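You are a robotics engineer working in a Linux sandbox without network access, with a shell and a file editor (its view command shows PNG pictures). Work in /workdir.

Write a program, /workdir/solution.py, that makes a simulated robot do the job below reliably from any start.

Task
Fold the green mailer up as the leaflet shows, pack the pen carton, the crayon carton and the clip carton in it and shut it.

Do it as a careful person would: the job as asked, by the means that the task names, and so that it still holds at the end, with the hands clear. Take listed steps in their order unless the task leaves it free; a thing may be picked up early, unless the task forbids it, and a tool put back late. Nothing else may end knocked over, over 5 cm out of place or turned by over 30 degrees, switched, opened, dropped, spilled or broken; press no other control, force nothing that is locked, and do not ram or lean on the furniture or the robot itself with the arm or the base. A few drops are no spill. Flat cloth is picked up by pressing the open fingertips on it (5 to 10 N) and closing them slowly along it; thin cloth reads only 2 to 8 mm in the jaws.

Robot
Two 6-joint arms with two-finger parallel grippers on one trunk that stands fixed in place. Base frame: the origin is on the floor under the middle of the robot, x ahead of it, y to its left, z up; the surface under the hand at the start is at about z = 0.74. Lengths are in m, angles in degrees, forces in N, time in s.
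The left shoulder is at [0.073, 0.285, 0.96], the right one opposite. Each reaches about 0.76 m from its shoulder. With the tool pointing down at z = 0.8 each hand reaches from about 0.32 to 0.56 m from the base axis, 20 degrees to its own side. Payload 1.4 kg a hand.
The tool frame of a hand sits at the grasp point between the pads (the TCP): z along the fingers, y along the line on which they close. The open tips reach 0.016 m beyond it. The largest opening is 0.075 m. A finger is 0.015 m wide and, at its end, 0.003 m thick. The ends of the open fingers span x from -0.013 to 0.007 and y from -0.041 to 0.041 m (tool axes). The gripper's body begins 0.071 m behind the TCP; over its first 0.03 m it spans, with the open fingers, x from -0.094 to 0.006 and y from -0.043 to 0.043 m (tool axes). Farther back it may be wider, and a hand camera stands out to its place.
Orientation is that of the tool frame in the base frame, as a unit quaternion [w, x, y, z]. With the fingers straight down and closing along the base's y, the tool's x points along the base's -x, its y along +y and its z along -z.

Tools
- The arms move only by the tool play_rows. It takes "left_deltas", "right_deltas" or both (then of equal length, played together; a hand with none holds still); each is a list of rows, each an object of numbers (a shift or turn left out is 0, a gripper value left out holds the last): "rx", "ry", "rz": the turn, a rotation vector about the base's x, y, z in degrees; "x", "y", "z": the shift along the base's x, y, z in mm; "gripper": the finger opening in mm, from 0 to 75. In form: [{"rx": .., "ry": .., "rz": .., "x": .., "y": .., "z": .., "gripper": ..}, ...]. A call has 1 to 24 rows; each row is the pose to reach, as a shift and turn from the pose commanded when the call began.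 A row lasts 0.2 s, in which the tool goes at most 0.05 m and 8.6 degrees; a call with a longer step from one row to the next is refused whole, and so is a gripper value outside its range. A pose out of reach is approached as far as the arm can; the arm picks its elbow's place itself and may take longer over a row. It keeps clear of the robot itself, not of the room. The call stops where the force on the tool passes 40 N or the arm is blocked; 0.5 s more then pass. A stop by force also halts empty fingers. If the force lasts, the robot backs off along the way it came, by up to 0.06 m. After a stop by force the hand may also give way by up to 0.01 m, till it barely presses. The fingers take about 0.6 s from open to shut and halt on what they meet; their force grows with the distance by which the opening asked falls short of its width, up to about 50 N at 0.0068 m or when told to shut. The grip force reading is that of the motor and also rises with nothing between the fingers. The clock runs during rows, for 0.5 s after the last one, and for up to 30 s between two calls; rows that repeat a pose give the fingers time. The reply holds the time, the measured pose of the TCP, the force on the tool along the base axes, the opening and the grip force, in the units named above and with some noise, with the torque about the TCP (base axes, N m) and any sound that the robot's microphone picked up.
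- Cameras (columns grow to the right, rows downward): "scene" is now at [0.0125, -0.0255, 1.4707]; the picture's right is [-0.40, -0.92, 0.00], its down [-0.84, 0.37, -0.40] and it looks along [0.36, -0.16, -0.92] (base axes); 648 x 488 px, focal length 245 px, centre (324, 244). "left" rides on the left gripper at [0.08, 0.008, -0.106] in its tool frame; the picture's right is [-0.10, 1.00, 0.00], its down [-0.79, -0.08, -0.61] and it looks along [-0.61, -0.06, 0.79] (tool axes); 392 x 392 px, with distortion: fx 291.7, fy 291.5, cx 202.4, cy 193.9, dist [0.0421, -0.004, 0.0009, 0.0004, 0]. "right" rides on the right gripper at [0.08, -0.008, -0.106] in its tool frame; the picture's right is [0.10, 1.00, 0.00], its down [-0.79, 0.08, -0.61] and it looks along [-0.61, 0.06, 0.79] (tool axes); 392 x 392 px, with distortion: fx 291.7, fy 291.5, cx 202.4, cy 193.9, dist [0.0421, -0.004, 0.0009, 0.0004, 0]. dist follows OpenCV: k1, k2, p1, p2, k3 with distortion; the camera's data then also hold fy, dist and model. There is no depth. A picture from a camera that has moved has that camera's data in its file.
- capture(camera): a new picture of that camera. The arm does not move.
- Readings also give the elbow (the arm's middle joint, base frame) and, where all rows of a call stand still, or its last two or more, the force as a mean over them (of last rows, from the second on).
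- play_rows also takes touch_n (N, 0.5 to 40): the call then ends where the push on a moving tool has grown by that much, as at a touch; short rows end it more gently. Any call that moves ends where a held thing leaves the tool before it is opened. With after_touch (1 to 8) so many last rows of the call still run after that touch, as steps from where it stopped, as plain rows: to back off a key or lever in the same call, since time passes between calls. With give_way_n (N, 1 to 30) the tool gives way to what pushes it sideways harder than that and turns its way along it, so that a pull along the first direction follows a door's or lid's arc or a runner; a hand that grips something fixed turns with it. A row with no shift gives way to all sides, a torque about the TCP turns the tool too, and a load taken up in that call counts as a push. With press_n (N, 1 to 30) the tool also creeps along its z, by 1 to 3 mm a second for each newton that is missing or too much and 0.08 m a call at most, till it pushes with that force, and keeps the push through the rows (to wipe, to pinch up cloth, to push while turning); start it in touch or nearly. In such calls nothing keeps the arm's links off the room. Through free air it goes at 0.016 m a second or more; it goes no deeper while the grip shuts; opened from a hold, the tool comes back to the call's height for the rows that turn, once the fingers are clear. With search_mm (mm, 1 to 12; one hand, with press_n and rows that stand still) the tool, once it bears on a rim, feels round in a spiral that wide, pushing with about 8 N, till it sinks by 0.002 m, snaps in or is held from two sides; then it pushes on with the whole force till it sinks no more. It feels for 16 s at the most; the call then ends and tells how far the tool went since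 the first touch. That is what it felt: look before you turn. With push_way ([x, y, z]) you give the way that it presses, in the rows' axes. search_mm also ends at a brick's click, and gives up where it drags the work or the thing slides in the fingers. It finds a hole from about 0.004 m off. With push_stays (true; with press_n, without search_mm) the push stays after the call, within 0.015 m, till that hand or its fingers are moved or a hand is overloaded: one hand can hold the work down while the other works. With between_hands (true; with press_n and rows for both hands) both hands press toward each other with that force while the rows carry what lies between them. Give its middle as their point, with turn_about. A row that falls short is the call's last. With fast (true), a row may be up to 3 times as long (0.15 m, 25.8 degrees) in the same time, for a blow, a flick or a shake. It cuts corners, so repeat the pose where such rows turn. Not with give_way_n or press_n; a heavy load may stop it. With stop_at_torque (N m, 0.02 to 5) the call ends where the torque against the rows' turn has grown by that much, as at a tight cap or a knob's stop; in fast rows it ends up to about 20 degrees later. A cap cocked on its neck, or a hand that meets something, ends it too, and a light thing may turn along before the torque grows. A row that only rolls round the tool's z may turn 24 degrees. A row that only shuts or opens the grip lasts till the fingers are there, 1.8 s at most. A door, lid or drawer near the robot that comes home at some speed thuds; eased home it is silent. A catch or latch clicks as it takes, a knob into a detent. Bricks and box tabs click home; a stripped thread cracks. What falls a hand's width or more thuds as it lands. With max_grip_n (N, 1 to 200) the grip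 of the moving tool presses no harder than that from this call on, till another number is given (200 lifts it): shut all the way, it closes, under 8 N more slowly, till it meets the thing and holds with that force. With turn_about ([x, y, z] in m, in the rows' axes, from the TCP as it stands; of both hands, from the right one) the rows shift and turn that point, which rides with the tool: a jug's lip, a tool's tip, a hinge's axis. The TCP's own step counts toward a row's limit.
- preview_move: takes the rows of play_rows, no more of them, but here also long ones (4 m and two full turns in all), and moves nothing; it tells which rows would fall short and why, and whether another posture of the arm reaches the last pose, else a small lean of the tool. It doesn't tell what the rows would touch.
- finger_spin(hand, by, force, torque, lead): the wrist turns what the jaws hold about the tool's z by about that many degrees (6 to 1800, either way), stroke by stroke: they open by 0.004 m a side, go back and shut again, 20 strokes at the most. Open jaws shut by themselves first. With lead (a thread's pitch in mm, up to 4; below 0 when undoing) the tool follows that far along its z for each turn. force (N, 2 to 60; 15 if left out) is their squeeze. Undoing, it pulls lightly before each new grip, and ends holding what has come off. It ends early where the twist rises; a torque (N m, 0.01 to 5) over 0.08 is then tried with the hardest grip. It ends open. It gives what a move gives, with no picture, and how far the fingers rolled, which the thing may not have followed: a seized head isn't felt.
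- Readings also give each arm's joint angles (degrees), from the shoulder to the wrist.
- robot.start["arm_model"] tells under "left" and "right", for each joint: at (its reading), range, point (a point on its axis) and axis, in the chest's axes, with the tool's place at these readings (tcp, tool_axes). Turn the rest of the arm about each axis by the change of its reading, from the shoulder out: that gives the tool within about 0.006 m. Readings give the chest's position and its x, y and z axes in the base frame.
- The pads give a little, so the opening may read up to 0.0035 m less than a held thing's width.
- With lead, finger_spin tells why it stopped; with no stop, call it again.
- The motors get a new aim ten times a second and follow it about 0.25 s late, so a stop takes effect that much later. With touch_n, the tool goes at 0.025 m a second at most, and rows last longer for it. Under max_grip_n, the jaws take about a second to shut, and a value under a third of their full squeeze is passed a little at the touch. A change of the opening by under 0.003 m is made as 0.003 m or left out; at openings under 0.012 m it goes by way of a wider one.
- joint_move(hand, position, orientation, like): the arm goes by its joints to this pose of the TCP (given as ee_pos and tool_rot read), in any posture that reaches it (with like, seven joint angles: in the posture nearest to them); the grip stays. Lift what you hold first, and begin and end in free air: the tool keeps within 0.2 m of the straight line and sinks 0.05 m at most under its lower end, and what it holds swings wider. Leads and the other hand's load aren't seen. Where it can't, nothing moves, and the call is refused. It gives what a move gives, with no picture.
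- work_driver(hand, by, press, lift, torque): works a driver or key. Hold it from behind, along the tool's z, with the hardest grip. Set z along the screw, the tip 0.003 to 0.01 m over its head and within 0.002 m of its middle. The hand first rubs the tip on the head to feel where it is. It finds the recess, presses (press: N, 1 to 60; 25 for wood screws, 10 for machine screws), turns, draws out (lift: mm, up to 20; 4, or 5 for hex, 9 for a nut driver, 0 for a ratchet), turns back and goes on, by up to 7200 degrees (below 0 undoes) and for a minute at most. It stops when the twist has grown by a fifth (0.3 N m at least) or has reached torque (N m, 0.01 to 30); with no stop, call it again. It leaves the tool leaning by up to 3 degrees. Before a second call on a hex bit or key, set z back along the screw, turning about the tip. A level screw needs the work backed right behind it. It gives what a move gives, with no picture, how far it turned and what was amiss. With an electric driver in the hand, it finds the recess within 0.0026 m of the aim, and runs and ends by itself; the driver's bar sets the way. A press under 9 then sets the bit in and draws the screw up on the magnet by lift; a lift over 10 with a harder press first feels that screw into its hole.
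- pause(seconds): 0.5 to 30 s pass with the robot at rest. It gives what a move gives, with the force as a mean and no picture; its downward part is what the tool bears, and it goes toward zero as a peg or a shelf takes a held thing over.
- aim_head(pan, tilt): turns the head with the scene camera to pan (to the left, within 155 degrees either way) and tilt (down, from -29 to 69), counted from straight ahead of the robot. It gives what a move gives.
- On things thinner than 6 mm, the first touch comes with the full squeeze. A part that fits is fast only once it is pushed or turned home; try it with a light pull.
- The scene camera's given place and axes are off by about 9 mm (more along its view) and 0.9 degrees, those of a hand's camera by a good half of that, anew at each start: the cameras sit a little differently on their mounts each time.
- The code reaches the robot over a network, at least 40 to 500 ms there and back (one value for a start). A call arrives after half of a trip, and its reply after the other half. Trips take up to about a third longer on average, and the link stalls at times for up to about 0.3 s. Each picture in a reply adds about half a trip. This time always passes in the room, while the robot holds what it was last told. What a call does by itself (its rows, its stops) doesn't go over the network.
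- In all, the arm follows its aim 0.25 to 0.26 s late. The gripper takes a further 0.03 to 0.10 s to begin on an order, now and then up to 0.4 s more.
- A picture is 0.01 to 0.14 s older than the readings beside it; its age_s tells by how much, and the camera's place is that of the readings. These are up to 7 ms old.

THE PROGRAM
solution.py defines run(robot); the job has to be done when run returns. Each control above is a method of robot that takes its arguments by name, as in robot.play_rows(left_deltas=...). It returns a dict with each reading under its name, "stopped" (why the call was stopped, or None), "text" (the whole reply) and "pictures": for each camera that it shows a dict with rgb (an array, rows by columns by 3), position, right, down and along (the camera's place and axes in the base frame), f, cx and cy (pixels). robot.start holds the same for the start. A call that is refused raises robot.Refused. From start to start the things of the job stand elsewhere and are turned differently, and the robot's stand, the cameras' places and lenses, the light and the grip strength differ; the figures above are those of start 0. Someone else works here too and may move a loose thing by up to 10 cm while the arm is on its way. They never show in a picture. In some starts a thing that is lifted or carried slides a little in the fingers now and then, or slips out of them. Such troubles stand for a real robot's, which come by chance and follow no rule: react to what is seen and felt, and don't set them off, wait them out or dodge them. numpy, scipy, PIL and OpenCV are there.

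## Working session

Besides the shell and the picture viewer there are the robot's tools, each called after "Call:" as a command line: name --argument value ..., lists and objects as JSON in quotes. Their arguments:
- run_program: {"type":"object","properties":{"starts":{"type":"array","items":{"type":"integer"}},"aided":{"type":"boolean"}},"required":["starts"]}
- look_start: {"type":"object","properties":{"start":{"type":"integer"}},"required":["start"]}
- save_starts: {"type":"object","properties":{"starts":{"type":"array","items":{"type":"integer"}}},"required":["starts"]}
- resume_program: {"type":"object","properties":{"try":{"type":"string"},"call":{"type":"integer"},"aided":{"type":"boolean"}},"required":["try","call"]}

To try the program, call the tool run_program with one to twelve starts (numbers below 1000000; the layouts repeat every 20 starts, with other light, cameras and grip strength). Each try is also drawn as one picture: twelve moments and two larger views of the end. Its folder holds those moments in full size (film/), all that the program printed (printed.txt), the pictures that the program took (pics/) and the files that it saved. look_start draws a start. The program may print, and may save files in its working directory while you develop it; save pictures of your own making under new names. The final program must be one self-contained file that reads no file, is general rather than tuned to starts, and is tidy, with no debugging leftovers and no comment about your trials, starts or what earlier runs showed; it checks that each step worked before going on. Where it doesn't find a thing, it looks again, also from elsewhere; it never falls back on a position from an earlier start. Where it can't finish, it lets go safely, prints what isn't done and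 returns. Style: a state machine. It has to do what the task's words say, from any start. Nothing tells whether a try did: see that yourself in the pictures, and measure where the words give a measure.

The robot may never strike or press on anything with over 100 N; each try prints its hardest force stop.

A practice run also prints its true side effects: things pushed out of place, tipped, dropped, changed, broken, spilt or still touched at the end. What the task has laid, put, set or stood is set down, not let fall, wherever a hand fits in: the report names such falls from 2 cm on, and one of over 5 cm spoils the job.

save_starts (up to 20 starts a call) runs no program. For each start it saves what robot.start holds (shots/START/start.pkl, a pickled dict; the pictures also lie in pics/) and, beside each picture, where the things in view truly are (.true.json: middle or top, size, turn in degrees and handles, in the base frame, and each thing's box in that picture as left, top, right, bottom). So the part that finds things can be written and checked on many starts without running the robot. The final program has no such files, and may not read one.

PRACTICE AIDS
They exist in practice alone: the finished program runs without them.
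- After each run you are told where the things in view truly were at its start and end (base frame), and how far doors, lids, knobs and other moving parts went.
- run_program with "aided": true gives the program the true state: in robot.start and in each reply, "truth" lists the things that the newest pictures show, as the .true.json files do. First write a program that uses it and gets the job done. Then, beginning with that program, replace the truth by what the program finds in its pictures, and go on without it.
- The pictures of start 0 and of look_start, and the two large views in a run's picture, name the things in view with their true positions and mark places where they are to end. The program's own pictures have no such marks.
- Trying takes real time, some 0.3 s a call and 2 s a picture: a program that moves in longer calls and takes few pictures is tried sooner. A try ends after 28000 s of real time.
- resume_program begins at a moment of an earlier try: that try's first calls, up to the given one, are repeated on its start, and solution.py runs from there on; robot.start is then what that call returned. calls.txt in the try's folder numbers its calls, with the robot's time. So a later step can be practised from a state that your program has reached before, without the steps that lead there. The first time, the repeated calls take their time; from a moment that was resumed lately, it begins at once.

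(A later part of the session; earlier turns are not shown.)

```bash
cd /workdir; cat src/d_hands.py src/e_steps.py
```

```text
# -------------------------------------------------------------------- moving

class Goal:
    """Where a fingertip is to be (mailer frame), and the force it is to exert.

    finger: 0 for the point between the tips, +1 or -1 for the pad of the finger
    on that side of the tool's y.
    """

    def __init__(self, tip, axes, grip, finger=0, force=(0, 0, 0)):
        self.tip, self.axes, self.grip = vec(*tip), axes, grip
        self.finger, self.force = finger, vec(*force)

    def shifted(self, shift, grip=None, force=(0, 0, 0)):
        return Goal(self.tip + shift, self.axes, self.grip if grip is None else grip, self.finger, force)


class Arm:
    """What one arm was last told: q without, and cmd with the give of its joints."""

    def __init__(self, hand, reply):
        self.hand, self.grip = hand, 1000 * reply[hand + '_gripper_width']
        self.restart(reply)

    def restart(self, reply):
        self.q = read_joints(reply, self.hand)
        self.cmd = read_pose(reply, self.hand)
        self.force, self.drag, self.pressing = np.zeros(3), np.zeros(6), None

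    def order(self, q, push):
        """Joint command that reaches q against friction and the joint torques push."""
        self.drag = np.clip(self.drag + (q - self.q) / np.radians(0.25), -1, 1)
        self.q = q
        return np.clip(q + self.drag * JOINT_DRAG + push / JOINT_STIFFNESS, JOINT_MIN, JOINT_MAX)


class Hands:
    """Both arms, moved in the mailer's frame with the calibration applied."""
    ROW_S = 0.2
    MAX_GIVE = 27.0

    def __init__(self, robot, sight):
        self.robot, self.sight, self.reply = robot, sight, robot.start
        self.arms = {hand: Arm(hand, robot.start) for hand in HANDS}
        self.sounds, self.carrying = [], None

    def joints(self):
        return {hand: read_joints(self.reply, hand) for hand in HANDS}

    def frame(self):
        return vec(*self.sight.pose[:2], TABLE_Z), spin(UP * self.sight.pose[2])

    def local(self, point):
        """Points of the base frame in the mailer's frame."""
        origin, axes = self.frame()
        return (point - origin) @ axes

    def tool(self, hand, planned=False):
        """The TCP and the tool's axes in the mailer's frame."""
        q = self.arms[hand].q if planned else read_joints(self.reply, hand)
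        p, R = forward(hand, q + self.sight.offsets(hand))[:2]
        return self.local(p), self.frame()[1].T @ R

    def planned(self, hand):
        """The goal that this hand is keeping."""
        (p, R), arm = self.tool(hand, planned=True), self.arms[hand]
        return Goal(p + R @ TIP, R, arm.grip, 0, arm.force)

    def tip(self, hand, finger=0):
        p, R = self.tool(hand)
        return p + R @ (TIP + vec(0, finger * self.opening(hand) / 2, 0))

    def opening(self, hand):
        return 1000 * self.reply[hand + '_gripper_width']

    def solve(self, hand, tip, R, point, q, leeway=20):
        origin, axes = self.frame()
        q, miss, slant = inverse(hand, origin + axes @ tip, axes @ R, q, point, self.sight.offsets(hand), np.radians(2))
        if miss > 3 or slant > leeway:
            raise Trouble(f'the {hand} hand cannot reach {np.round(tip)}: {np.degrees(q).round()}')
        return q

    def posture(self, hand, goal, leeway=20):
        point = TIP + vec(0, goal.finger * goal.grip / 2, 0)
        seed = np.radians([20, 35, 85, 60, 90, 0])
        return self.solve(hand, goal.tip, goal.axes, point, seed, leeway)

    def torques(self, hand, q, point, force):
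        """Joint torques of a force at this point of the tool, limited by the arm's give."""
        force, sinking = self.frame()[1] @ force, compliance(hand, q, point)[2]
        excess = max(0, -sinking @ force - self.MAX_GIVE)
        return levers(hand, q, point) @ (force + UP * excess / sinking[2])

    @staticmethod
    def fractions(count, last):
        """Shares of a leg at which its rows lie; the last leg ends gently."""
        shares = list(np.arange(1, count + 1) / count)
        return shares[:-1] + [1 - 0.4 / count, 1 - 0.1 / count, 1] if last and count > 1 else shares

    def move(self, speed=120, rate=30, options=None, **paths):
        """Straight legs through the goals; both hands' legs run in step."""
        paths = {h: [g] if isinstance(g, Goal) else g for h, g in paths.items()}
        legs = len(next(iter(paths.values())))
        saved = {h: dict(vars(self.arms[h])) for h in paths}
        rows = {h: [] for h in paths}
        try:
            for k in range(legs):
                starts, count = {}, 1
                for hand, goals in paths.items():
                    goal, arm = goals[k], self.arms[hand]
                    p, R = self.tool(hand, planned=True)
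                    tip = p + R @ (TIP + vec(0, goal.finger * arm.grip / 2, 0))
                    swing = rotvec(goal.axes @ R.T)
                    starts[hand] = tip, R, swing, arm.grip, arm.force
                    count = max(count, np.linalg.norm(goal.tip - tip) / speed / self.ROW_S,
                                np.degrees(np.linalg.norm(swing)) / rate / self.ROW_S,
                                np.linalg.norm(goal.force - arm.force) / 6)
                for t in self.fractions(int(np.ceil(count - 0.05)), k == legs - 1):
                    for hand, goals in paths.items():
                        goal, arm = goals[k], self.arms[hand]
                        tip, R, swing, grip, force = starts[hand]
                        arm.grip, arm.force = grip + t * (goal.grip - grip), force + t * (goal.force - force)
                        point = TIP + vec(0, goal.finger * arm.grip / 2, 0)
                        q = self.solve(hand, tip + t * (goal.tip - tip), spin(swing * t) @ R, point, arm.q)
                        rows[hand].append((arm.order(q, self.torques(hand, q, point, arm.force)), arm.grip))
        except Trouble:
            for hand in paths:
                vars(self.arms[hand]).update(saved[hand])
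            raise
        self.play(rows, options)

    def press(self, hand, force, grips=()):
        """From a light touch, build up this force at the fingertips and keep it, then go through the grips."""
        arm, force = self.arms[hand], self.frame()[1] @ force
        give = compliance(hand, arm.q, TIP) @ force
        way = arm.pressing = unit(give)
        calls = [[{'gripper': float(grip)} for grip in grips]] if len(grips) else \
            [[{}] * 16] * (1 + int(np.linalg.norm(give) > 105))
        for rows in calls:
            self.send(press_n=float(way @ force), push_way=way.tolist(), push_stays=True, **{hand + '_deltas': rows})
        arm.grip = grips[-1] if len(grips) else arm.grip

    def ease(self, hand):
        """Take the press back, the way it was built up, till the fingertips come free."""
        arm, level = self.arms[hand], self.tip(hand)[2]
        for _ in range(14):
            step = np.clip(3 * (self.reply[hand + '_ft_force'][2] - 3), 10, 45)
            self.reply = self.robot.play_rows(**{hand + '_deltas': [dict(zip('xyz', (-step * arm.pressing).tolist()))]})
            if self.tip(hand)[2] > level + 7:
                break
        arm.restart(self.reply)

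    def resync(self, hand):
        """In free air, bring the robot's command and our record of it together again."""
        reply = self.reply
        self.reply = self.robot.joint_move(hand=hand, position=reply[hand + '_ee_pos'],
                                           orientation=reply[hand + '_tool_rot'], like=reply[hand + '_joint angles'])
        self.arms[hand].restart(reply)

    def swing(self, **paths):
        """Through free air to the goals, by the shortest way of the joints."""
        paths = {h: [g] if isinstance(g, Goal) else g for h, g in paths.items()}
        targets = {h: [self.posture(h, goal) for goal in goals] for h, goals in paths.items()}
        legs = len(next(iter(paths.values())))
        rows = {h: [] for h in paths}
        for k in range(legs):
            starts, count = {h: self.arms[h].q for h in paths}, 1
            for hand in paths:
                poses = [forward(hand, q)[:2] for q in np.linspace(starts[hand], targets[hand][k], 7)]
                count = max(count, *(6 * self.step_size(a, b) / 0.85 for a, b in zip(poses, poses[1:])))
            for t in self.fractions(int(np.ceil(count)), k == legs - 1):
                for hand in paths:
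                    arm = self.arms[hand]
                    arm.grip, arm.force = paths[hand][k].grip, np.zeros(3)
                    q = starts[hand] + t * (targets[hand][k] - starts[hand])
                    rows[hand].append((arm.order(q, 0), arm.grip))
        self.play(rows)

    @staticmethod
    def step_size(a, b):
        """A step between two poses as a share of the longest row allowed."""
        return max(np.linalg.norm(b[0] - a[0]) / 47, np.degrees(np.linalg.norm(rotvec(b[1] @ a[1].T))) / 8.2)

    def play(self, rows, options=None):
        """Play rows of (joint command, opening).

        Card that gives way between the fingers stops the call and slackens both
        arms; unless a load is carried, the rest of the rows is then played on.
        """
        poses = {h: [(*forward(h, q)[:2], grip) for q, grip in row] for h, row in rows.items()}
        for _ in range(4):
            wanted = {h: dict(vars(arm)) for h, arm in self.arms.items()}
            poses, done = self.subdivide(poses), 0
            total = len(next(iter(poses.values())))
            try:
                for chunk in np.array_split(np.arange(total), int(np.ceil(total / 24))):
                    self.send(**{h + '_deltas': self.deltas(h, [poses[h][i] for i in chunk]) for h in poses},
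                              **(options or {}))
                    done += len(chunk)
                return
            except Slipped as stop:
                if self.carrying:
                    raise
                done = min(done + stop.row - 1, total - 1)
                poses = {h: row[done:] for h, row in poses.items()}
                for hand, arm in self.arms.items():
                    if wanted[hand]['pressing'] is None:
                        poses.setdefault(hand, [(*wanted[hand]['cmd'], arm.grip)] * (total - done))
                        vars(arm).update(wanted[hand], cmd=arm.cmd)
        raise Trouble('the card keeps slipping in the fingers')

    def subdivide(self, poses):
        """The same path, in steps that one row may take."""
        steps, last = {h: [] for h in poses}, {h: self.arms[h].cmd for h in poses}
        for row in zip(*poses.values()):
            ends = dict(zip(poses, row))
            parts = max(1, int(np.ceil(max(self.step_size(last[h], ends[h]) for h in poses))))
            for h, (p_end, R_end, grip) in ends.items():
                p, R = last[h][:2]
                steps[h] += [(p + t * (p_end - p), spin(rotvec(R_end @ R.T) * t) @ R, grip)
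                             for t in np.arange(1, parts + 1) / parts]
            last = ends
        return steps

    def deltas(self, hand, poses):
        """Rows for these poses, counted from the pose last commanded."""
        (p0, R0), self.arms[hand].cmd = self.arms[hand].cmd, poses[-1][:2]
        return [dict(zip(('x', 'y', 'z', 'rx', 'ry', 'rz', 'gripper'),
                         np.r_[p - p0, np.degrees(rotvec(R @ R0.T)), np.clip(grip, 0, 75)].tolist()))
                for p, R, grip in poses]

    def send(self, **call):
        try:
            self.reply = self.robot.play_rows(**call)
        except self.robot.Refused as refusal:
            why = str(refusal)
        else:
            self.sounds += [str(v) for k, v in self.reply.items() if 'sound' in k or 'heard' in k]
            why = self.reply['stopped'] or next((v for k, v in self.reply.items() if 'out of reach' in k), None)
        if why:
            for arm in self.arms.values():
                arm.restart(self.reply)
            if 'left the tool' in why:
                rows = re.findall(r'stopped in row (\d+)', ' '.join(self.reply))
                raise Slipped(int(rows[0]) if rows else 1)
            raise Trouble(f'a move was broken off: {why}')


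# ------------------------------------------------------------------- the job

CORNER_TILT = {'front': (90, 0, 52), 'back': (-84, 0, 55)}
SIDE_WALL = 'outer wall', 'wall top', 'inner wall'
MOST_VISITS = {'pack': 20, 'recover': 14}
PACKING_YAW = {'left': -90, 'right': 90}


def mirrored(hand, u, out, z):
    """A point `out` mm from the middle line toward this hand's side."""
    return vec(u, SIDE[hand] * out, z)


def lean(hand, yaw, ahead, inward):
    """Tool axes as given for the right hand, mirrored for the left one."""
    return aim(-SIDE[hand] * yaw, ahead, -SIDE[hand] * inward)


def pointing(way, camera_side):
    """Tool axes with the fingers along `way` and the camera toward `camera_side`."""
    z = unit(vec(*way))
    x = unit(vec(*camera_side) - z * (z @ camera_side))
    return np.c_[x, np.cross(z, x), z]


def blend(x, *knots):
    """Linear interpolation between knots (x, value, ...)."""
    knots = np.array(knots, float)
    return vec(*(np.interp(x, knots[:, 0], column) for column in knots.T[1:]))


def on_wall(hinge, angle, radius, v):
    """A point on a wall that turns about the line u = hinge, and the way it moves there.

    The angle counts from the +u direction upward.
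    """
    a = np.radians(angle)
    return vec(hinge + radius * np.cos(a), v, BOARD / 2 + radius * np.sin(a)), vec(-np.sin(a), 0, np.cos(a))


class Job:
    def __init__(self, robot):
        self.robot = robot
        self.sight = Sight(robot.start)
        self.hands = Hands(robot, self.sight)
        self.home, self.locked, self.packed, self.unsure = None, {}, [], ()

    def picture(self, camera):
        picture = self.robot.capture(camera=camera)['pictures'][camera]
        return self.sight.view(camera, picture, self.hands.joints(), self.hands.opening(camera) if camera in HANDS else 0)

    def angle(self, hinge):
        return self.sight.angles[hinge]

    def look(self, *guesses, hands=(), spread=8):
        """Find the mailer's pose and creases anew, from the best of these guesses of what has changed."""
        angles = self.sight.angles
        self.sight.expect({name: 0 for name in HINGES if abs(angles[name]) < 4}, 1.5)
        self.sight.expect({name: angles[name] for name in HINGES if abs(angles[name]) >= 4}, 3)
        self.sight.expect(self.locked, 0.7)
        return self.sight.track([self.picture(camera) for camera in ('scene', *hands)], guesses or [{}], spread)

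    def inspect(self, *guesses):
        """Look with the hands clear and with all cameras, if need be from elsewhere too."""
        for goal in (self.aside, self.stood_back):
            self.hands.swing(**{hand: goal(hand) for hand in HANDS})
            if self.look(*guesses, hands=HANDS) > 0.5:
                return
        raise Trouble('the mailer cannot be made out')

    def approach(self, **goals):
        """Swing to these goals, and again if the mailer has been moved meanwhile."""
        for _ in range(3):
            before = self.sight.pose.copy()
            self.hands.swing(**goals)
            self.look()
            if (np.abs(self.sight.pose - before) < (12, 12, 0.1)).all():
                return
        raise Trouble('the mailer does not lie still')

    def require(self, hinge, least):
        if self.angle(hinge) < least:
            raise Trouble(f'the {hinge} stands at only {self.angle(hinge):.0f} degrees')

    def require_card(self, hand, panel):
        if not 1 < self.hands.opening(hand) < 13:
            raise Trouble(f'the {panel} is not between the fingers')

    def aside(self, hand):
        return self.clear_of_trunk(Goal(mirrored(hand, -40, 260, 170), lean(hand, 70, 0, 30), 75))

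    def over_table(self, hand, x, out, z, *tilt):
        """A goal that is given in the base frame, with z over the table."""
        return Goal(self.hands.local(mirrored(hand, x, out, TABLE_Z + z)), self.hands.frame()[1].T @ lean(hand, *tilt), 75)

    def stood_back(self, hand):
        return self.over_table(hand, 270, 430, 200, 70, 0, 10)

    def survey(self):
        self.sight = self.hands.sight = Sight(self.robot.start)
        self.sight.loosen((330, 0, 0))
        for tilt, x in ((62, 270), (52, 220)):
            self.robot.aim_head(pan=0, tilt=tilt)
            self.hands.swing(**{hand: self.over_table(hand, x, 400, 200, 70, 0, 15) for hand in HANDS})
            view = self.picture('scene')
            self.sight.loosen(self.sight.search(view, np.radians(np.arange(-40, 41, 4)))[1])
            if self.sight.fit([view]) > 0.5:
                return
        raise Trouble('the mailer is not to be seen')

    def calibrate(self):
        """Picture the flat blank from many postures, to learn how the arms and cameras are off."""
        stations = [((-20, 190, 150), (0, 0, 15)), ((130, 130, 70), (0, 25, 10)), ((10, 230, 60), (0, 0, 10)),
                    ((0, 130, 120), (0, 10, 50)), ((30, 150, 90), (-70, 0, 45)), ((-60, 130, 60), (90, 10, 10)),
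                    ((0, 150, 70), (80, 10, 30))]
        shots = []
        for place, tilt in stations:
            self.hands.swing(**{hand: self.clear_of_trunk(Goal(mirrored(hand, *place), lean(hand, *tilt), 75))
                                for hand in HANDS})
            shots.append([self.picture(hand) for hand in HANDS])
        for k, hand in enumerate(HANDS):
            self.sight.fit_fingertips(hand, [views[k] for views in shots], self.hands.opening(hand))
        shares = [self.sight.fit(shots[0], (30, 25, 20, 14, 10, 7, 5, 4, 3))] + [self.sight.fit(views) for views in shots[1:]]
        print('shares', np.round(shares, 2) * 100, np.degrees([self.sight.offsets(h) for h in HANDS]).ravel())  # DEV
        before = self.sight.pose.copy()
        self.inspect()
        if np.mean(shares) < 0.6 or np.linalg.norm((self.sight.pose - before)[:2]) > 8:
            raise Trouble('the pictures of the blank do not agree')
        self.home = self.sight.pose.copy()

    def clear_of_trunk(self, goal):
        """The goal, taken at the work place if the blank lies far from it."""
        x, y, yaw = self.sight.pose
        return Goal(self.hands.local(vec(np.clip(x, 320, 390), np.clip(y, -70, 60), TABLE_Z) + goal.tip),
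                    spin(-UP * yaw) @ goal.axes, goal.grip)

    def hold(self, hand, u, out, tilt, force=20, brace=(0, 0), guess=None):
        """Press the mailer down with shut fingers, and see where that has left it."""
        down = Goal(mirrored(hand, u, out, BOARD), lean(hand, *tilt), 0)
        if guess is None:
            self.approach(**{hand: down.shifted(120 * UP)})
        else:
            self.hands.swing(**{hand: down.shifted(120 * UP)})
        self.hands.move(**{hand: down.shifted(8 * UP)})
        self.hands.move(**{hand: [down, down.shifted(0, force=-8 * UP)]}, speed=25)
        self.hands.press(hand, vec(*brace, -force))
        self.look(guess or {})
        print('    held at', self.hands.tip(hand) - down.tip)  # DEV
        if np.linalg.norm(self.hands.tip(hand) - down.tip) > 32:
            raise Trouble('the mailer is not where the hand holds it')

    def unhold(self, hand):
        self.hands.ease(hand)
        self.lift(hand, height=120)
        self.hands.resync(hand)

    def withdraw(self, hand):
        """Let go with this hand, wherever it is: open it, draw it back along its fingers and out to its side."""
        if self.hands.arms[hand].pressing is not None:
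            self.hands.ease(hand)
        tip, axes, opening = self.hands.tip(hand), self.hands.tool(hand)[1], self.hands.opening(hand)
        grip = opening + 22 if opening < 14 else opening + 12
        here, back = Goal(tip, axes, grip), Goal(tip - 120 * axes[:, 2], axes, grip)
        out = Goal(mirrored(hand, np.clip(back.tip[0], -40, 120), 250, max(back.tip[2], 150)), axes, grip)
        if tip[2] < 140 or abs(tip[1]) < 200:
            self.attempt(self.hands.move, speed=25, options={'max_grip_n': 200},
                         **{hand: [here.shifted(0, opening), here.shifted(-4 * axes[:, 2]), here.shifted(-12 * axes[:, 2])]})
            if not self.attempt(self.hands.move, speed=60, **{hand: back}):
                self.attempt(self.lift, hand, height=max(tip[2] + 60, 130))
            self.attempt(self.hands.move, **{hand: out})
        self.attempt(self.hands.resync, hand)

    def attempt(self, step, *args, **how):
        """Whether this step went through."""
        try:
            step(*args, **how)
        except (Trouble, self.robot.Refused):
            return False
        return True

    def let_go(self):
        """Set down what is carried and free both hands, the one that holds the mailer down last."""
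        for hand in sorted(HANDS, key=lambda h: self.hands.arms[h].pressing is not None):
            if self.hands.carrying == hand:
                self.attempt(self.set_down, hand)
            self.withdraw(hand)

    def lift(self, *hands, height=110):
        starts = {hand: self.hands.planned(hand) for hand in hands}
        self.hands.move(**{hand: [start.shifted(rise * UP) for rise in (0, 8, height - start.tip[2])]
                           for hand, start in starts.items()})

    def drag(self, pose, press=4.0, friction=0.45):
        """Slide the blank toward this pose with both hands' fingertips on its floor."""
        spots = {hand: mirrored(hand, np.clip(300 - self.sight.pose[0], -10, 45), 95, BOARD) for hand in HANDS}
        tilt = {hand: lean(hand, 80, 5, 15) for hand in HANDS}
        self.approach(**{h: Goal(spots[h] + 100 * UP, tilt[h], 0) for h in HANDS})
        shift, yaw = self.hands.local(vec(*pose[:2], TABLE_Z)), pose[2] - self.sight.pose[2]
        self.hands.move(**{h: Goal(spots[h] + 8 * UP, tilt[h], 0) for h in HANDS})
        self.hands.move(**{h: [Goal(spots[h], tilt[h], 0), Goal(spots[h], tilt[h], 0, force=-press * UP)]
                           for h in HANDS}, speed=25)
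        ends = {h: spin(UP * yaw) @ (self.hands.tip(h) * (1, 1, 0) + BOARD * UP) + shift for h in HANDS}
        for _ in range(3):
            misses = {h: (ends[h] - self.hands.tip(h)) * (1, 1, 0) for h in HANDS}
            if max(np.linalg.norm(miss) for miss in misses.values()) < 8:
                break
            self.hands.move(**{h: Goal(ends[h], spin(UP * yaw) @ tilt[h], 0,
                                       force=press * (friction * miss / max(np.linalg.norm(miss), 8) - UP))
                               for h, miss in misses.items()}, speed=80)
            friction += 0.1
        self.lift(*HANDS)
        self.sight.loosen(pose)

    def work_place(self, x, aside=0):
        """A pose for the mailer at this distance, square to the robot and clear of what lies to its right."""
        return vec(x, max(self.home[1], -35) + aside, 0)

    def centre(self, x):
        """Bring the blank to this distance, square and between the arms, but no farther back than it is borne."""
        target = self.work_place(max(x, self.home[0] - 30))
        for _ in range(4):
            if (np.abs(self.sight.pose - target) < (12, 20, 0.08)).all():
                return
            self.drag(target)
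            self.inspect()
        raise Trouble('the blank will not slide')

    def carry(self, hand, grasp, pose):
        """Slide the mailer to this pose with the hand that has it in this grasp."""
        self.sight.loosen(pose)
        self.hands.move(**{hand: grasp}, speed=60, rate=15)

    def braced(self, hand, goals, grasp, speed):
        """Push a flap through these goals while the other hand, in this grasp, keeps the mailer from yielding."""
        moments = [np.cross(goal.tip - grasp.tip, goal.force)[2] for goal in goals]
        counters = [Goal(grasp.tip, spin(-UP * moment / 12000) @ grasp.axes, 0, 0, grasp.force - goal.force)
                    for goal, moment in zip(goals, moments)]
        self.hands.move(**{hand: goals, OTHER[hand]: counters}, speed=speed)

    def sweep(self, hand, goal_at, start, end, step=18, most=6.0):
        """Push a flap from angle to angle, following it and pushing harder where it stalls.

        goal_at(angle, extra) is the finger's goal with `extra` newtons more than usual.
        """
        angles = np.arange(start - 30, end + 20, 1.0)
        tips = np.array([goal_at(a, 0).tip for a in angles])
        angle, extra = start, 0.0
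        for _ in range(int((end - start) / step) + 7):
            aimed = min(angle + step, end + 2)
            goal = goal_at(aimed, extra)
            self.hands.move(**{hand: goal}, speed=80)
            angle = angles[np.linalg.norm(tips - self.hands.tip(hand, goal.finger), axis=1).argmin()]
            self.note(f'  a{angle:.0f}/{aimed:.0f}+{extra:.1f}', hand, goal.finger, ('scene',))
            if angle > end - 3:
                break
            extra = np.clip(extra + 0.15 * (aimed - angle - 2), -2, most)
        return angle

    def peel(self, hand, edge, inward, length, axes, grip, top=45, push=6.5, lift=2.5):
        """Lift a flat flap by the friction of a finger that is pushed against its edge."""
        edge, d = vec(*edge, 0), vec(*inward, 0)
        finger = -int(np.sign(axes[:, 1] @ d))

        def go(*steps, **how):
            self.hands.move(**{hand: [Goal(tip, axes, grip, finger, force) for tip, force in steps]}, **how)
            return self.hands.tip(hand, finger)
        free, start = np.zeros(3), edge - 7 * d
        go((start - 3 * d + 40 * UP, free), (start + 8 * UP, free))
        edge[2] = go((start, free), (start, -2 * UP), speed=25)[2]
        self.note('landed', hand, finger)
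        go(*[(edge + 2 * d, 0.4 * push * d - 2 * UP)] * 2)
        self.note('slid', hand, finger)
        edge = go(*[(edge + 2 * d, push * d - 2.5 * UP)] * 2)
        self.note('engaged', hand, finger)
        path = []
        for t in np.radians(np.arange(7.5, top + 1, 7.5)):
            out, up = -d * np.cos(t) + UP * np.sin(t), d * np.sin(t) + UP * np.cos(t)
            path.append((edge + length * d + length * out, -push * out + lift * up))
        tip = go(*path)
        self.note('peeled', hand, finger)
        return tip, finger
```

```bash
cd /workdir; cat src/f_walls.py src/g_sides.py
```

```text
    # -- front and back wall

    def free_wing(self):
        """Peel the right lid wing up a little, so that a finger can get under it."""
        self.hold('left', 188, 40, (80, 25, 20), 18, (0, -2.5))
        reach = np.linalg.norm((self.hands.local(shoulder('right')) - (194, -160, 0))[:2])
        axes = lean('right', 0, 10 + max(reach - 505, 0) / 4, 10)
        self.hands.swing(right=Goal((190, -165, 80), axes, 60, -1))
        self.look(hands=['right'])
        for push in (6.5, 8, 5.5):
            if self.angle('right lid wing') > 9:
                break
            tip, finger = self.peel('right', (194, -154.5), (0, 1), 62, axes, 60, push=push)
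            self.hands.move(right=[Goal(p, axes, 60, finger) for p in (tip, (194, -162, tip[2]), (190, -165, 80))], speed=80)
            self.look({'right lid wing': 18}, {'right lid wing': 0}, hands=['right'])
        self.require('right lid wing', 9)

    def fork(self, hinge, angle, force=0.0, v=-101, grip=20):
        """The right hand's lower finger under the lid, which is raised about this hinge."""
        p, n = on_wall(hinge, angle, 172 - hinge, v)
        way = blend(angle, (0, 0.15 + max(self.sight.pose[0] - 365, 0) / 200, 0.82, -0.55), (45, 0, 0.87, -0.5))
        return Goal(p + 2 * n, pointing(way, np.cross(n, way)), grip, -1, force * n)

    def scoop(self):
        axes = self.fork(0, 0).axes
        self.hands.swing(right=Goal((178, -190, 60), axes, 36, -1))
        self.hands.move(right=Goal((178, -176, 12), axes, 36, -1))
        self.hands.move(right=Goal((178, -168, 4), axes, 36, -1), speed=25)
        self.hands.move(right=Goal((172, -103, 6), axes, 20, -1), speed=60)
        self.note('under', 'right', -1)

    def crease_front(self):
        """With the front wall held down, lift all the rest, so that the wall stays raised."""
        self.hold('left', -95, 20, (72, 0, 25), 16, guess={'right lid wing': 25})
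        self.hands.move(right=[self.fork(-56.5, a, 1.5) for a in (10, 25, 45, 66)])
        self.note('up', 'right', -1, ('scene',))
        self.hands.move(right=[self.fork(-56.5, a) for a in (45, 25, 12)])
        self.unhold('left')
        self.sight.expect({'front wall': 21}, 5)

    def lift_back(self):
        self.hold('left', -25, -55, (85, 20, 22), 19, guess={'back wall': 16, 'lid': 4, 'right lid wing': 32})
        self.hands.move(right=[self.fork(56.5, a, 2 + a / 100) for a in (30, 50, 70, 90, 104)], speed=80)
        self.note('up', 'right', -1, ('scene',))
        self.hands.move(right=[self.fork(56.5, 80), self.fork(56.5, 50, grip=40), self.fork(56.5, 50, v=-190, grip=40)])
        self.look(*({'back wall': a, 'lid': 0, 'right lid wing': 20} for a in (48, 25, 0)), hands=['right'])
        self.require('back wall', 30)

    @staticmethod
    def behind_back(angle, force=0.0, v=-58, radius=68, ahead=0.0):
        p, n = on_wall(56.5, angle, radius, v)
        way = blend(angle, (40, 0.03, 0.9, -0.4), (90, -0.25, 0.8, -0.52), (130, -0.33, 0.67, -0.67)) + (ahead, 0, 0)
        return Goal(p - 7 * n, pointing(way, np.cross(UP, way)), 0, 0, force * (n + 0.2 * vec(n[2], 0, -n[0])))

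    def bend_back(self):
        start, push = self.sight.angles['back wall'], self.behind_back

        def pushing(angle, extra=0.0):
            return push(angle, extra + blend(angle, (start, 0), (108, 2.5), (120, 6), (135, 8), (160, 9))[0])
        self.hands.swing(right=push(start, 0, -205, 85, 0.17))
        self.hands.move(right=[push(start - 14, 0, -170, 72, 0.15), push(start - 14)], speed=80)
        self.hands.move(right=[pushing(a) for a in (70, 90, 108)])
        self.sweep('right', pushing, 108, 138, step=11)
        self.hands.move(right=[push(125), push(100), push(72), push(60, 0, -180, 80, 0.2)])
        self.unhold('left')
        self.inspect({'back wall': 70, 'lid': -14}, {'back wall': 50, 'lid': 0})
        self.require('back wall', 50)

    def flatten_front(self):
        """Push the front wall up by its edge and over onto the floor, so that it stays upright."""
        self.hold('left', 33, 6, (80, -2, 32), 18, (-3, 0))
        start = self.sight.angles['front wall']
        depth = min(73 * np.sin(np.radians(start)) - 4, 16)

        def push(angle, extra=None, back=0, up=0):
            p, n = on_wall(-56.5, 180 - angle, 73, -66)
            n, out = -n, unit(p - vec(-56.5, -66, BOARD / 2))
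            axes = lean('right', 90, *blend(angle, (20, 18, 18), (45, 25, 22), (100, 28, 25), (140, 18, 22)))
            way = axes[:, 2] if axes[:, 2] @ n < 0 else -out
            normal, inward, deep = blend(angle, (20, 2.5, 2.5, depth), (36, 2.5, 3.5, depth), (50, 3.6, 2.5, depth),
                                         (70, 4, 0, 16), (100, 4.5, -0.5, 16), (135, 7, -1.2, 16), (150, 10, -1.5, 16))
            normal *= np.clip((angle - start) / 15, 0, 1)
            force = 0 * n if extra is None else (normal + extra) * n - inward * out
            return Goal(p - 1.5 * n + deep * way - vec(back, 0, -up), axes, blend(angle, (45, 50), (90, 34))[0], 1, force)
        self.hands.swing(right=push(start, back=10, up=50))
        self.hands.move(right=push(start, back=10), speed=60)
        self.hands.move(right=[push(start), push(start, 0)], speed=50)
        self.note('engaged', 'right', 1)
        self.hands.move(right=[push(a, 0) for a in np.linspace(start, max(80, start + 5), 8)[1:]])
        self.note('up', 'right', 1, ('scene',))
        self.look({'front wall': 70}, {'front wall': start})
        self.require('front wall', 45)
        self.hands.move(right=[push(a, 0) for a in (95, 110, 125)], speed=80)
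        self.look({'front wall': 122})
        self.hands.move(right=[push(a, 0) for a in (135, 146)], speed=80)
        self.note('over', 'right', 1, ('scene',))
        self.hands.press('right', vec(6, 0, -19))
        self.note('flat', 'right', 1, ('scene',))
        self.hands.ease('right')
        self.note('eased', 'right', 1, ('scene',))
        self.hands.move(right=[push(120, -4), push(100, -4), push(88)], speed=80)
        self.hands.move(right=push(75, back=10), speed=25)
        self.hands.move(right=push(75, back=15, up=70))
        self.hands.resync('right')
        self.unhold('left')
        self.inspect(*({'front wall': wall, 'left front ear': ears, 'right front ear': ears}
                       for wall, ears in ((82, -33), (76, -8), (50, 0))))

    # -- ears and side walls

    @staticmethod
    def on_front(angle, grip, down=0.0, off=0.0):
        """The left hand's near pad on the front wall's outer face, from above."""
        p, n = on_wall(-56.5, 180 - angle, 46, 63)
        return Goal(p + (1.5 + off) * n, turn(0, angle - 90, 0) @ lean('left', 90, 0, 26), grip, -1, -down * UP)

    def grip_front(self):
        stand = self.angle('front wall')
        astride = self.on_front(stand, 44, off=18)
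        self.approach(left=astride.shifted(-70 * astride.axes[:, 2]))
        self.hands.move(left=astride, speed=60)
        self.hands.move(left=[self.on_front(stand, 12, off=4), self.on_front(stand, 0, 4)], speed=25)
        self.carry('left', self.on_front(83, 0), self.work_place(376, 5))
        self.hands.move(left=self.on_front(83, 0, 10))
        self.note('gripped', 'left', -1, ('scene',))
        self.require_card('left', 'front wall')
        self.look({'front wall': 83}, spread=3)

    def leave_front(self):
        clear = self.on_front(83, 30, off=12)
        clear.tip -= 60 * clear.axes[:, 2]
        self.hands.move(left=[self.on_front(83, 0), self.on_front(83, 30, off=12), clear], speed=60)

    @staticmethod
    def on_corner(hand, wall, angle, grip, force=(0, 0, 0), out=80, off=0.0):
        """The fingers, from the side, astride of an end wall; the outer pad is `off` mm from it."""
        ahead = AHEAD[wall]
        p, n = on_wall(56.5, angle, 50, SIDE[hand] * out)
        p = (p - (1.5 + off) * n) * (ahead, 1, 0) + 51 * UP
        axes = turn(0, ahead * min(90 - angle, 12), 0) @ lean(hand, *CORNER_TILT[wall])
        return Goal(p, axes, grip, -SIDE[hand], force)

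    def grip_back(self):
        """Take the back wall by its left end, and stand it upright."""
        stand = self.sight.angles['back wall']
        outside = self.on_corner('left', 'back', stand, 60, out=190, off=30)
        self.hands.swing(left=[self.aside('left'), outside.shifted(vec(-20, 20, 70)), outside])
        self.hands.move(left=self.on_corner('left', 'back', stand, 60, out=84, off=30), speed=80)
        self.hands.move(left=[self.on_corner('left', 'back', 76, 24, out=84, off=3),
                              self.on_corner('left', 'back', 81, 0, -3 * UP, 84)], speed=40)
        self.hands.move(left=self.on_corner('left', 'back', 81, 0, -10 * UP, 84))
        self.note('gripped', 'left', -1, ('scene',))
        self.require_card('left', 'back wall')

    def pinch_ear(self, hand, wall):
        """Push an ear round the corner and pinch it flat onto its wall."""
        ahead, ear, grasp = AHEAD[wall], f'{hand} {wall} ear', self.hands.planned(OTHER[hand])
        start, stand = self.angle(ear), min(self.angle(f'{wall} wall'), 84)

        def push(angle, force=0.0, off=0.0, radius=None):
            radius = blend(angle, (0, 36), (50, 41), (110, 41), (145, 37))[0] if radius is None else radius
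            p, R = ride(ear, {f'{wall} wall': stand, ear: angle}, mirrored(hand, ahead * 105, 100 + radius, -3 - off), np.eye(3))
            axes = self.on_corner(hand, wall, 90, 0).axes
            return Goal(p, axes, blend(angle, (20, 0), (75, 64), (110, 64), (145, 56))[0], SIDE[hand], force * R[:, 2])
        behind = push(start, off=25)
        if start < 15:
            behind = push(start)
            behind.tip[0] = ahead * (max(ahead * push(start, radius=r).tip[0] for r in (0, 51)) + 27)
        self.hands.swing(**{hand: [behind.shifted(mirrored(hand, 0, 45, z)) for z in (80, 30)]})
        self.hands.move(**{hand: behind}, speed=80)
        self.braced(hand, [push(a, 1.5 + max(a, 0) / 90) for a in np.linspace(start, max(start, 90), 7)[1:]], grasp, 80)
        self.note('in', hand, SIDE[hand], ('scene',))
        self.braced(hand, [push(a, 2.7) for a in (112, 130, 145)], grasp, 60)
        self.note('round', hand, SIDE[hand], ('scene',))
        self.hands.move(**{hand: [self.on_corner(hand, wall, 83, 24, mirrored(hand, 0, -2, 0), 76),
                                  self.on_corner(hand, wall, 83, 4)], OTHER[hand]: [grasp] * 2}, speed=30)
        self.hands.move(**{hand: [self.on_corner(hand, wall, 83, 0, -8 * UP)] * 2})
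        self.note('pinched', hand, 0, ('scene',))

    def fold_ear(self, hand, wall):
        """Fold an ear and keep it pinched, while the other hand holds the mailer."""
        ear = f'{hand} {wall} ear'
        for _ in range(3):
            self.pinch_ear(hand, wall)
            if 3.3 < self.hands.opening(hand) < 9:
                self.look({ear: 172, f'{wall} wall': 84}, spread=3)
                return
            self.leave_corner(hand, wall)
            self.look(*({ear: angle} for angle in (0, 35, 70, 100)), hands=[hand])
        raise Trouble(f'the {ear} will not come between the fingers')

    def leave_corner(self, hand, wall, stand=83):
        """Draw the hand out sideways, the outer finger keeping the wall at this angle to the last."""
        self.hands.move(**{hand: [self.on_corner(hand, wall, stand, 0), self.on_corner(hand, wall, stand, 12),
                                  self.on_corner(hand, wall, stand, 34, out=86)]}, speed=25)
        self.hands.move(**{hand: self.on_corner(hand, wall, stand, 44, out=112)}, speed=25)
        self.hands.move(**{hand: self.on_corner(hand, wall, stand, 44, out=150)})
        self.sight.expect({f'{hand} {wall} ear': 100}, 4)

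    def leave_back(self):
        self.hands.move(left=[self.on_corner('left', 'back', 81, 0, out=84), self.on_corner('left', 'back', 81, 30, out=84, off=13),
                              self.on_corner('left', 'back', 81, 30, out=185, off=13)], speed=80)

    @staticmethod
    def on_side(hand, outer, total, radius, tilt, grip, force=0.0, drag=0.0):
        """The inner finger on an inner wall, which is folded over its outer wall by `total`."""
        top = np.clip(total - 35, total * 0.4, 95)
        angles = {f'{hand} outer wall': outer, f'{hand} wall top': top, f'{hand} inner wall': total - top}
        p, R = ride(f'{hand} inner wall', angles, mirrored(hand, -3, 183 + radius, 0), np.eye(3))
        return Goal(p, lean(hand, 0, blend(tilt, (30, 32), (48, 24))[0], tilt), grip, -SIDE[hand], force * R[:, 2] + drag * SIDE[hand] * R[:, 1])

    def raise_side(self, hand, grasp, pivot):
        """While the other hand rocks the mailer about the line `pivot` mm from its middle, get under a side flap."""
        holder, axes = OTHER[hand], lean(hand, 0, 24, 48)
        R, on_table = turn(4.5 * SIDE[hand], 0, 0), mirrored(holder, 0, pivot, 0)
        rocked = Goal(on_table + R @ (grasp.tip - on_table) + 2 * UP, R @ grasp.axes, grasp.grip, grasp.finger)
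        self.hands.swing(**{hand: Goal(mirrored(hand, -8, 280, 70), axes, 0)})
        self.hands.move(**{hand: Goal(mirrored(hand, -8, 270, 14), axes, 0), holder: rocked}, speed=80)
        self.note('rocked', hand, 0, ('scene',))
        self.hands.move(**{hand: [Goal(mirrored(hand, -8, out, 9), axes, 0) for out in (262, 232)]}, speed=60)
        self.hands.move(**{hand: self.on_side(hand, 12, 0, 52, 48, 0, 0.7), holder: grasp}, speed=40)
        self.note('under', hand, 0, ('scene',))
        self.hands.move(**{hand: [self.on_side(hand, *step) for step in (
            (30, 0, 48, 48, 0, 1.2), (55, 0, 42, 48, 0, 1.3), (78, 0, 40, 48, 0, 1.3), (90, 15, 38, 48, 25, 1.7))]}, speed=80)
        self.note('up', hand, 0, ('scene',))

    def look_at_side(self, hand, guess):
        self.look(*({f'{hand} outer wall': outer, f'{hand} wall top': 7, f'{hand} inner wall': 6, **guess} for outer in (90, 0)), spread=5)
        self.require(f'{hand} outer wall', 75)

    def fold_side(self, hand):
        """Roll the inner wall over the ears and pinch it home."""
        self.hands.move(**{hand: [self.on_side(hand, 90, 50, 38, 48, 55, 1.8),
                                  self.on_side(hand, 90, 75, 40, 42, 62, 2, 0.5)]}, speed=80)
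        self.look({f'{hand} outer wall': 90, f'{hand} wall top': 68, f'{hand} inner wall': 10}, spread=5)
        for step in ((95, 45, 24, 58, 2.2, 1), (115, 52, 8, 57, 2, 1.2), (140, 58, 0, 48, 2, 1.2),
                     (160, 61, 0, 32, 1.5, 1), (172, 62, 0, 18, 1, 1), (180, 62, 0, 0)):
            self.hands.move(**{hand: self.on_side(hand, 90, *step)}, speed=60)
            self.note(str(step[0]), hand, -SIDE[hand], ('scene',))

    @staticmethod
    def on_rim(hand, u=-4, z=15, ahead=32, grip=0, down=0.0):
        """The fingers astride of a finished side wall."""
        return Goal(mirrored(hand, u, 100, z), lean(hand, 0, ahead, 0), grip, 0, -down * UP)

    def grip_rim(self, hand):
        self.approach(**{hand: self.on_rim(hand, -50, 110, 32, 36)})
        self.hands.move(**{hand: self.on_rim(hand, 0, 24, 32, 36)}, speed=60)
        self.hands.move(**{hand: [self.on_rim(hand, 0, 24, 32, grip) for grip in (24, 12, 0, 0, 0)]})
        self.require_card(hand, f'{hand} wall')

    def latch(self, hand):
        """Ease the pinch and work the inner wall down till its tabs click into their slots."""
        self.hands.sounds.clear()
        for _ in range(3):
            self.hands.move(**{hand: [self.on_rim(hand, down=5)] * 4}, options={'max_grip_n': 4})
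            self.hands.move(**{hand: [self.on_rim(hand, u, 13, ahead, down=8) for u, ahead in ((8, 38), (-10, 28), (-4, 32))]},
                            speed=40, rate=15)
            self.note('wiggled', hand, 0, ('scene',))
            if 'click' in ' '.join(self.hands.sounds):
                break
        else:
            raise Trouble(f'the tabs of the {hand} wall have not clicked')
        self.locked.update({f'{hand} {name}': 90 for name in (*SIDE_WALL, 'front ear', 'back ear')})
        self.locked.update({'front wall': 89.5, 'back wall': 90})
        self.hands.move(**{hand: [self.on_rim(hand, 10, 22, 40, 16), self.on_rim(hand, 10, 12, 40, 16, 12)]}, speed=25)
        self.note('seated', hand, 0, ('scene',))
        self.hands.move(**{hand: [self.on_rim(hand, 0, 24, 32, 16)] + [self.on_rim(hand, 0, 24, 32)] * 3}, speed=40, options={'max_grip_n': 200})
```

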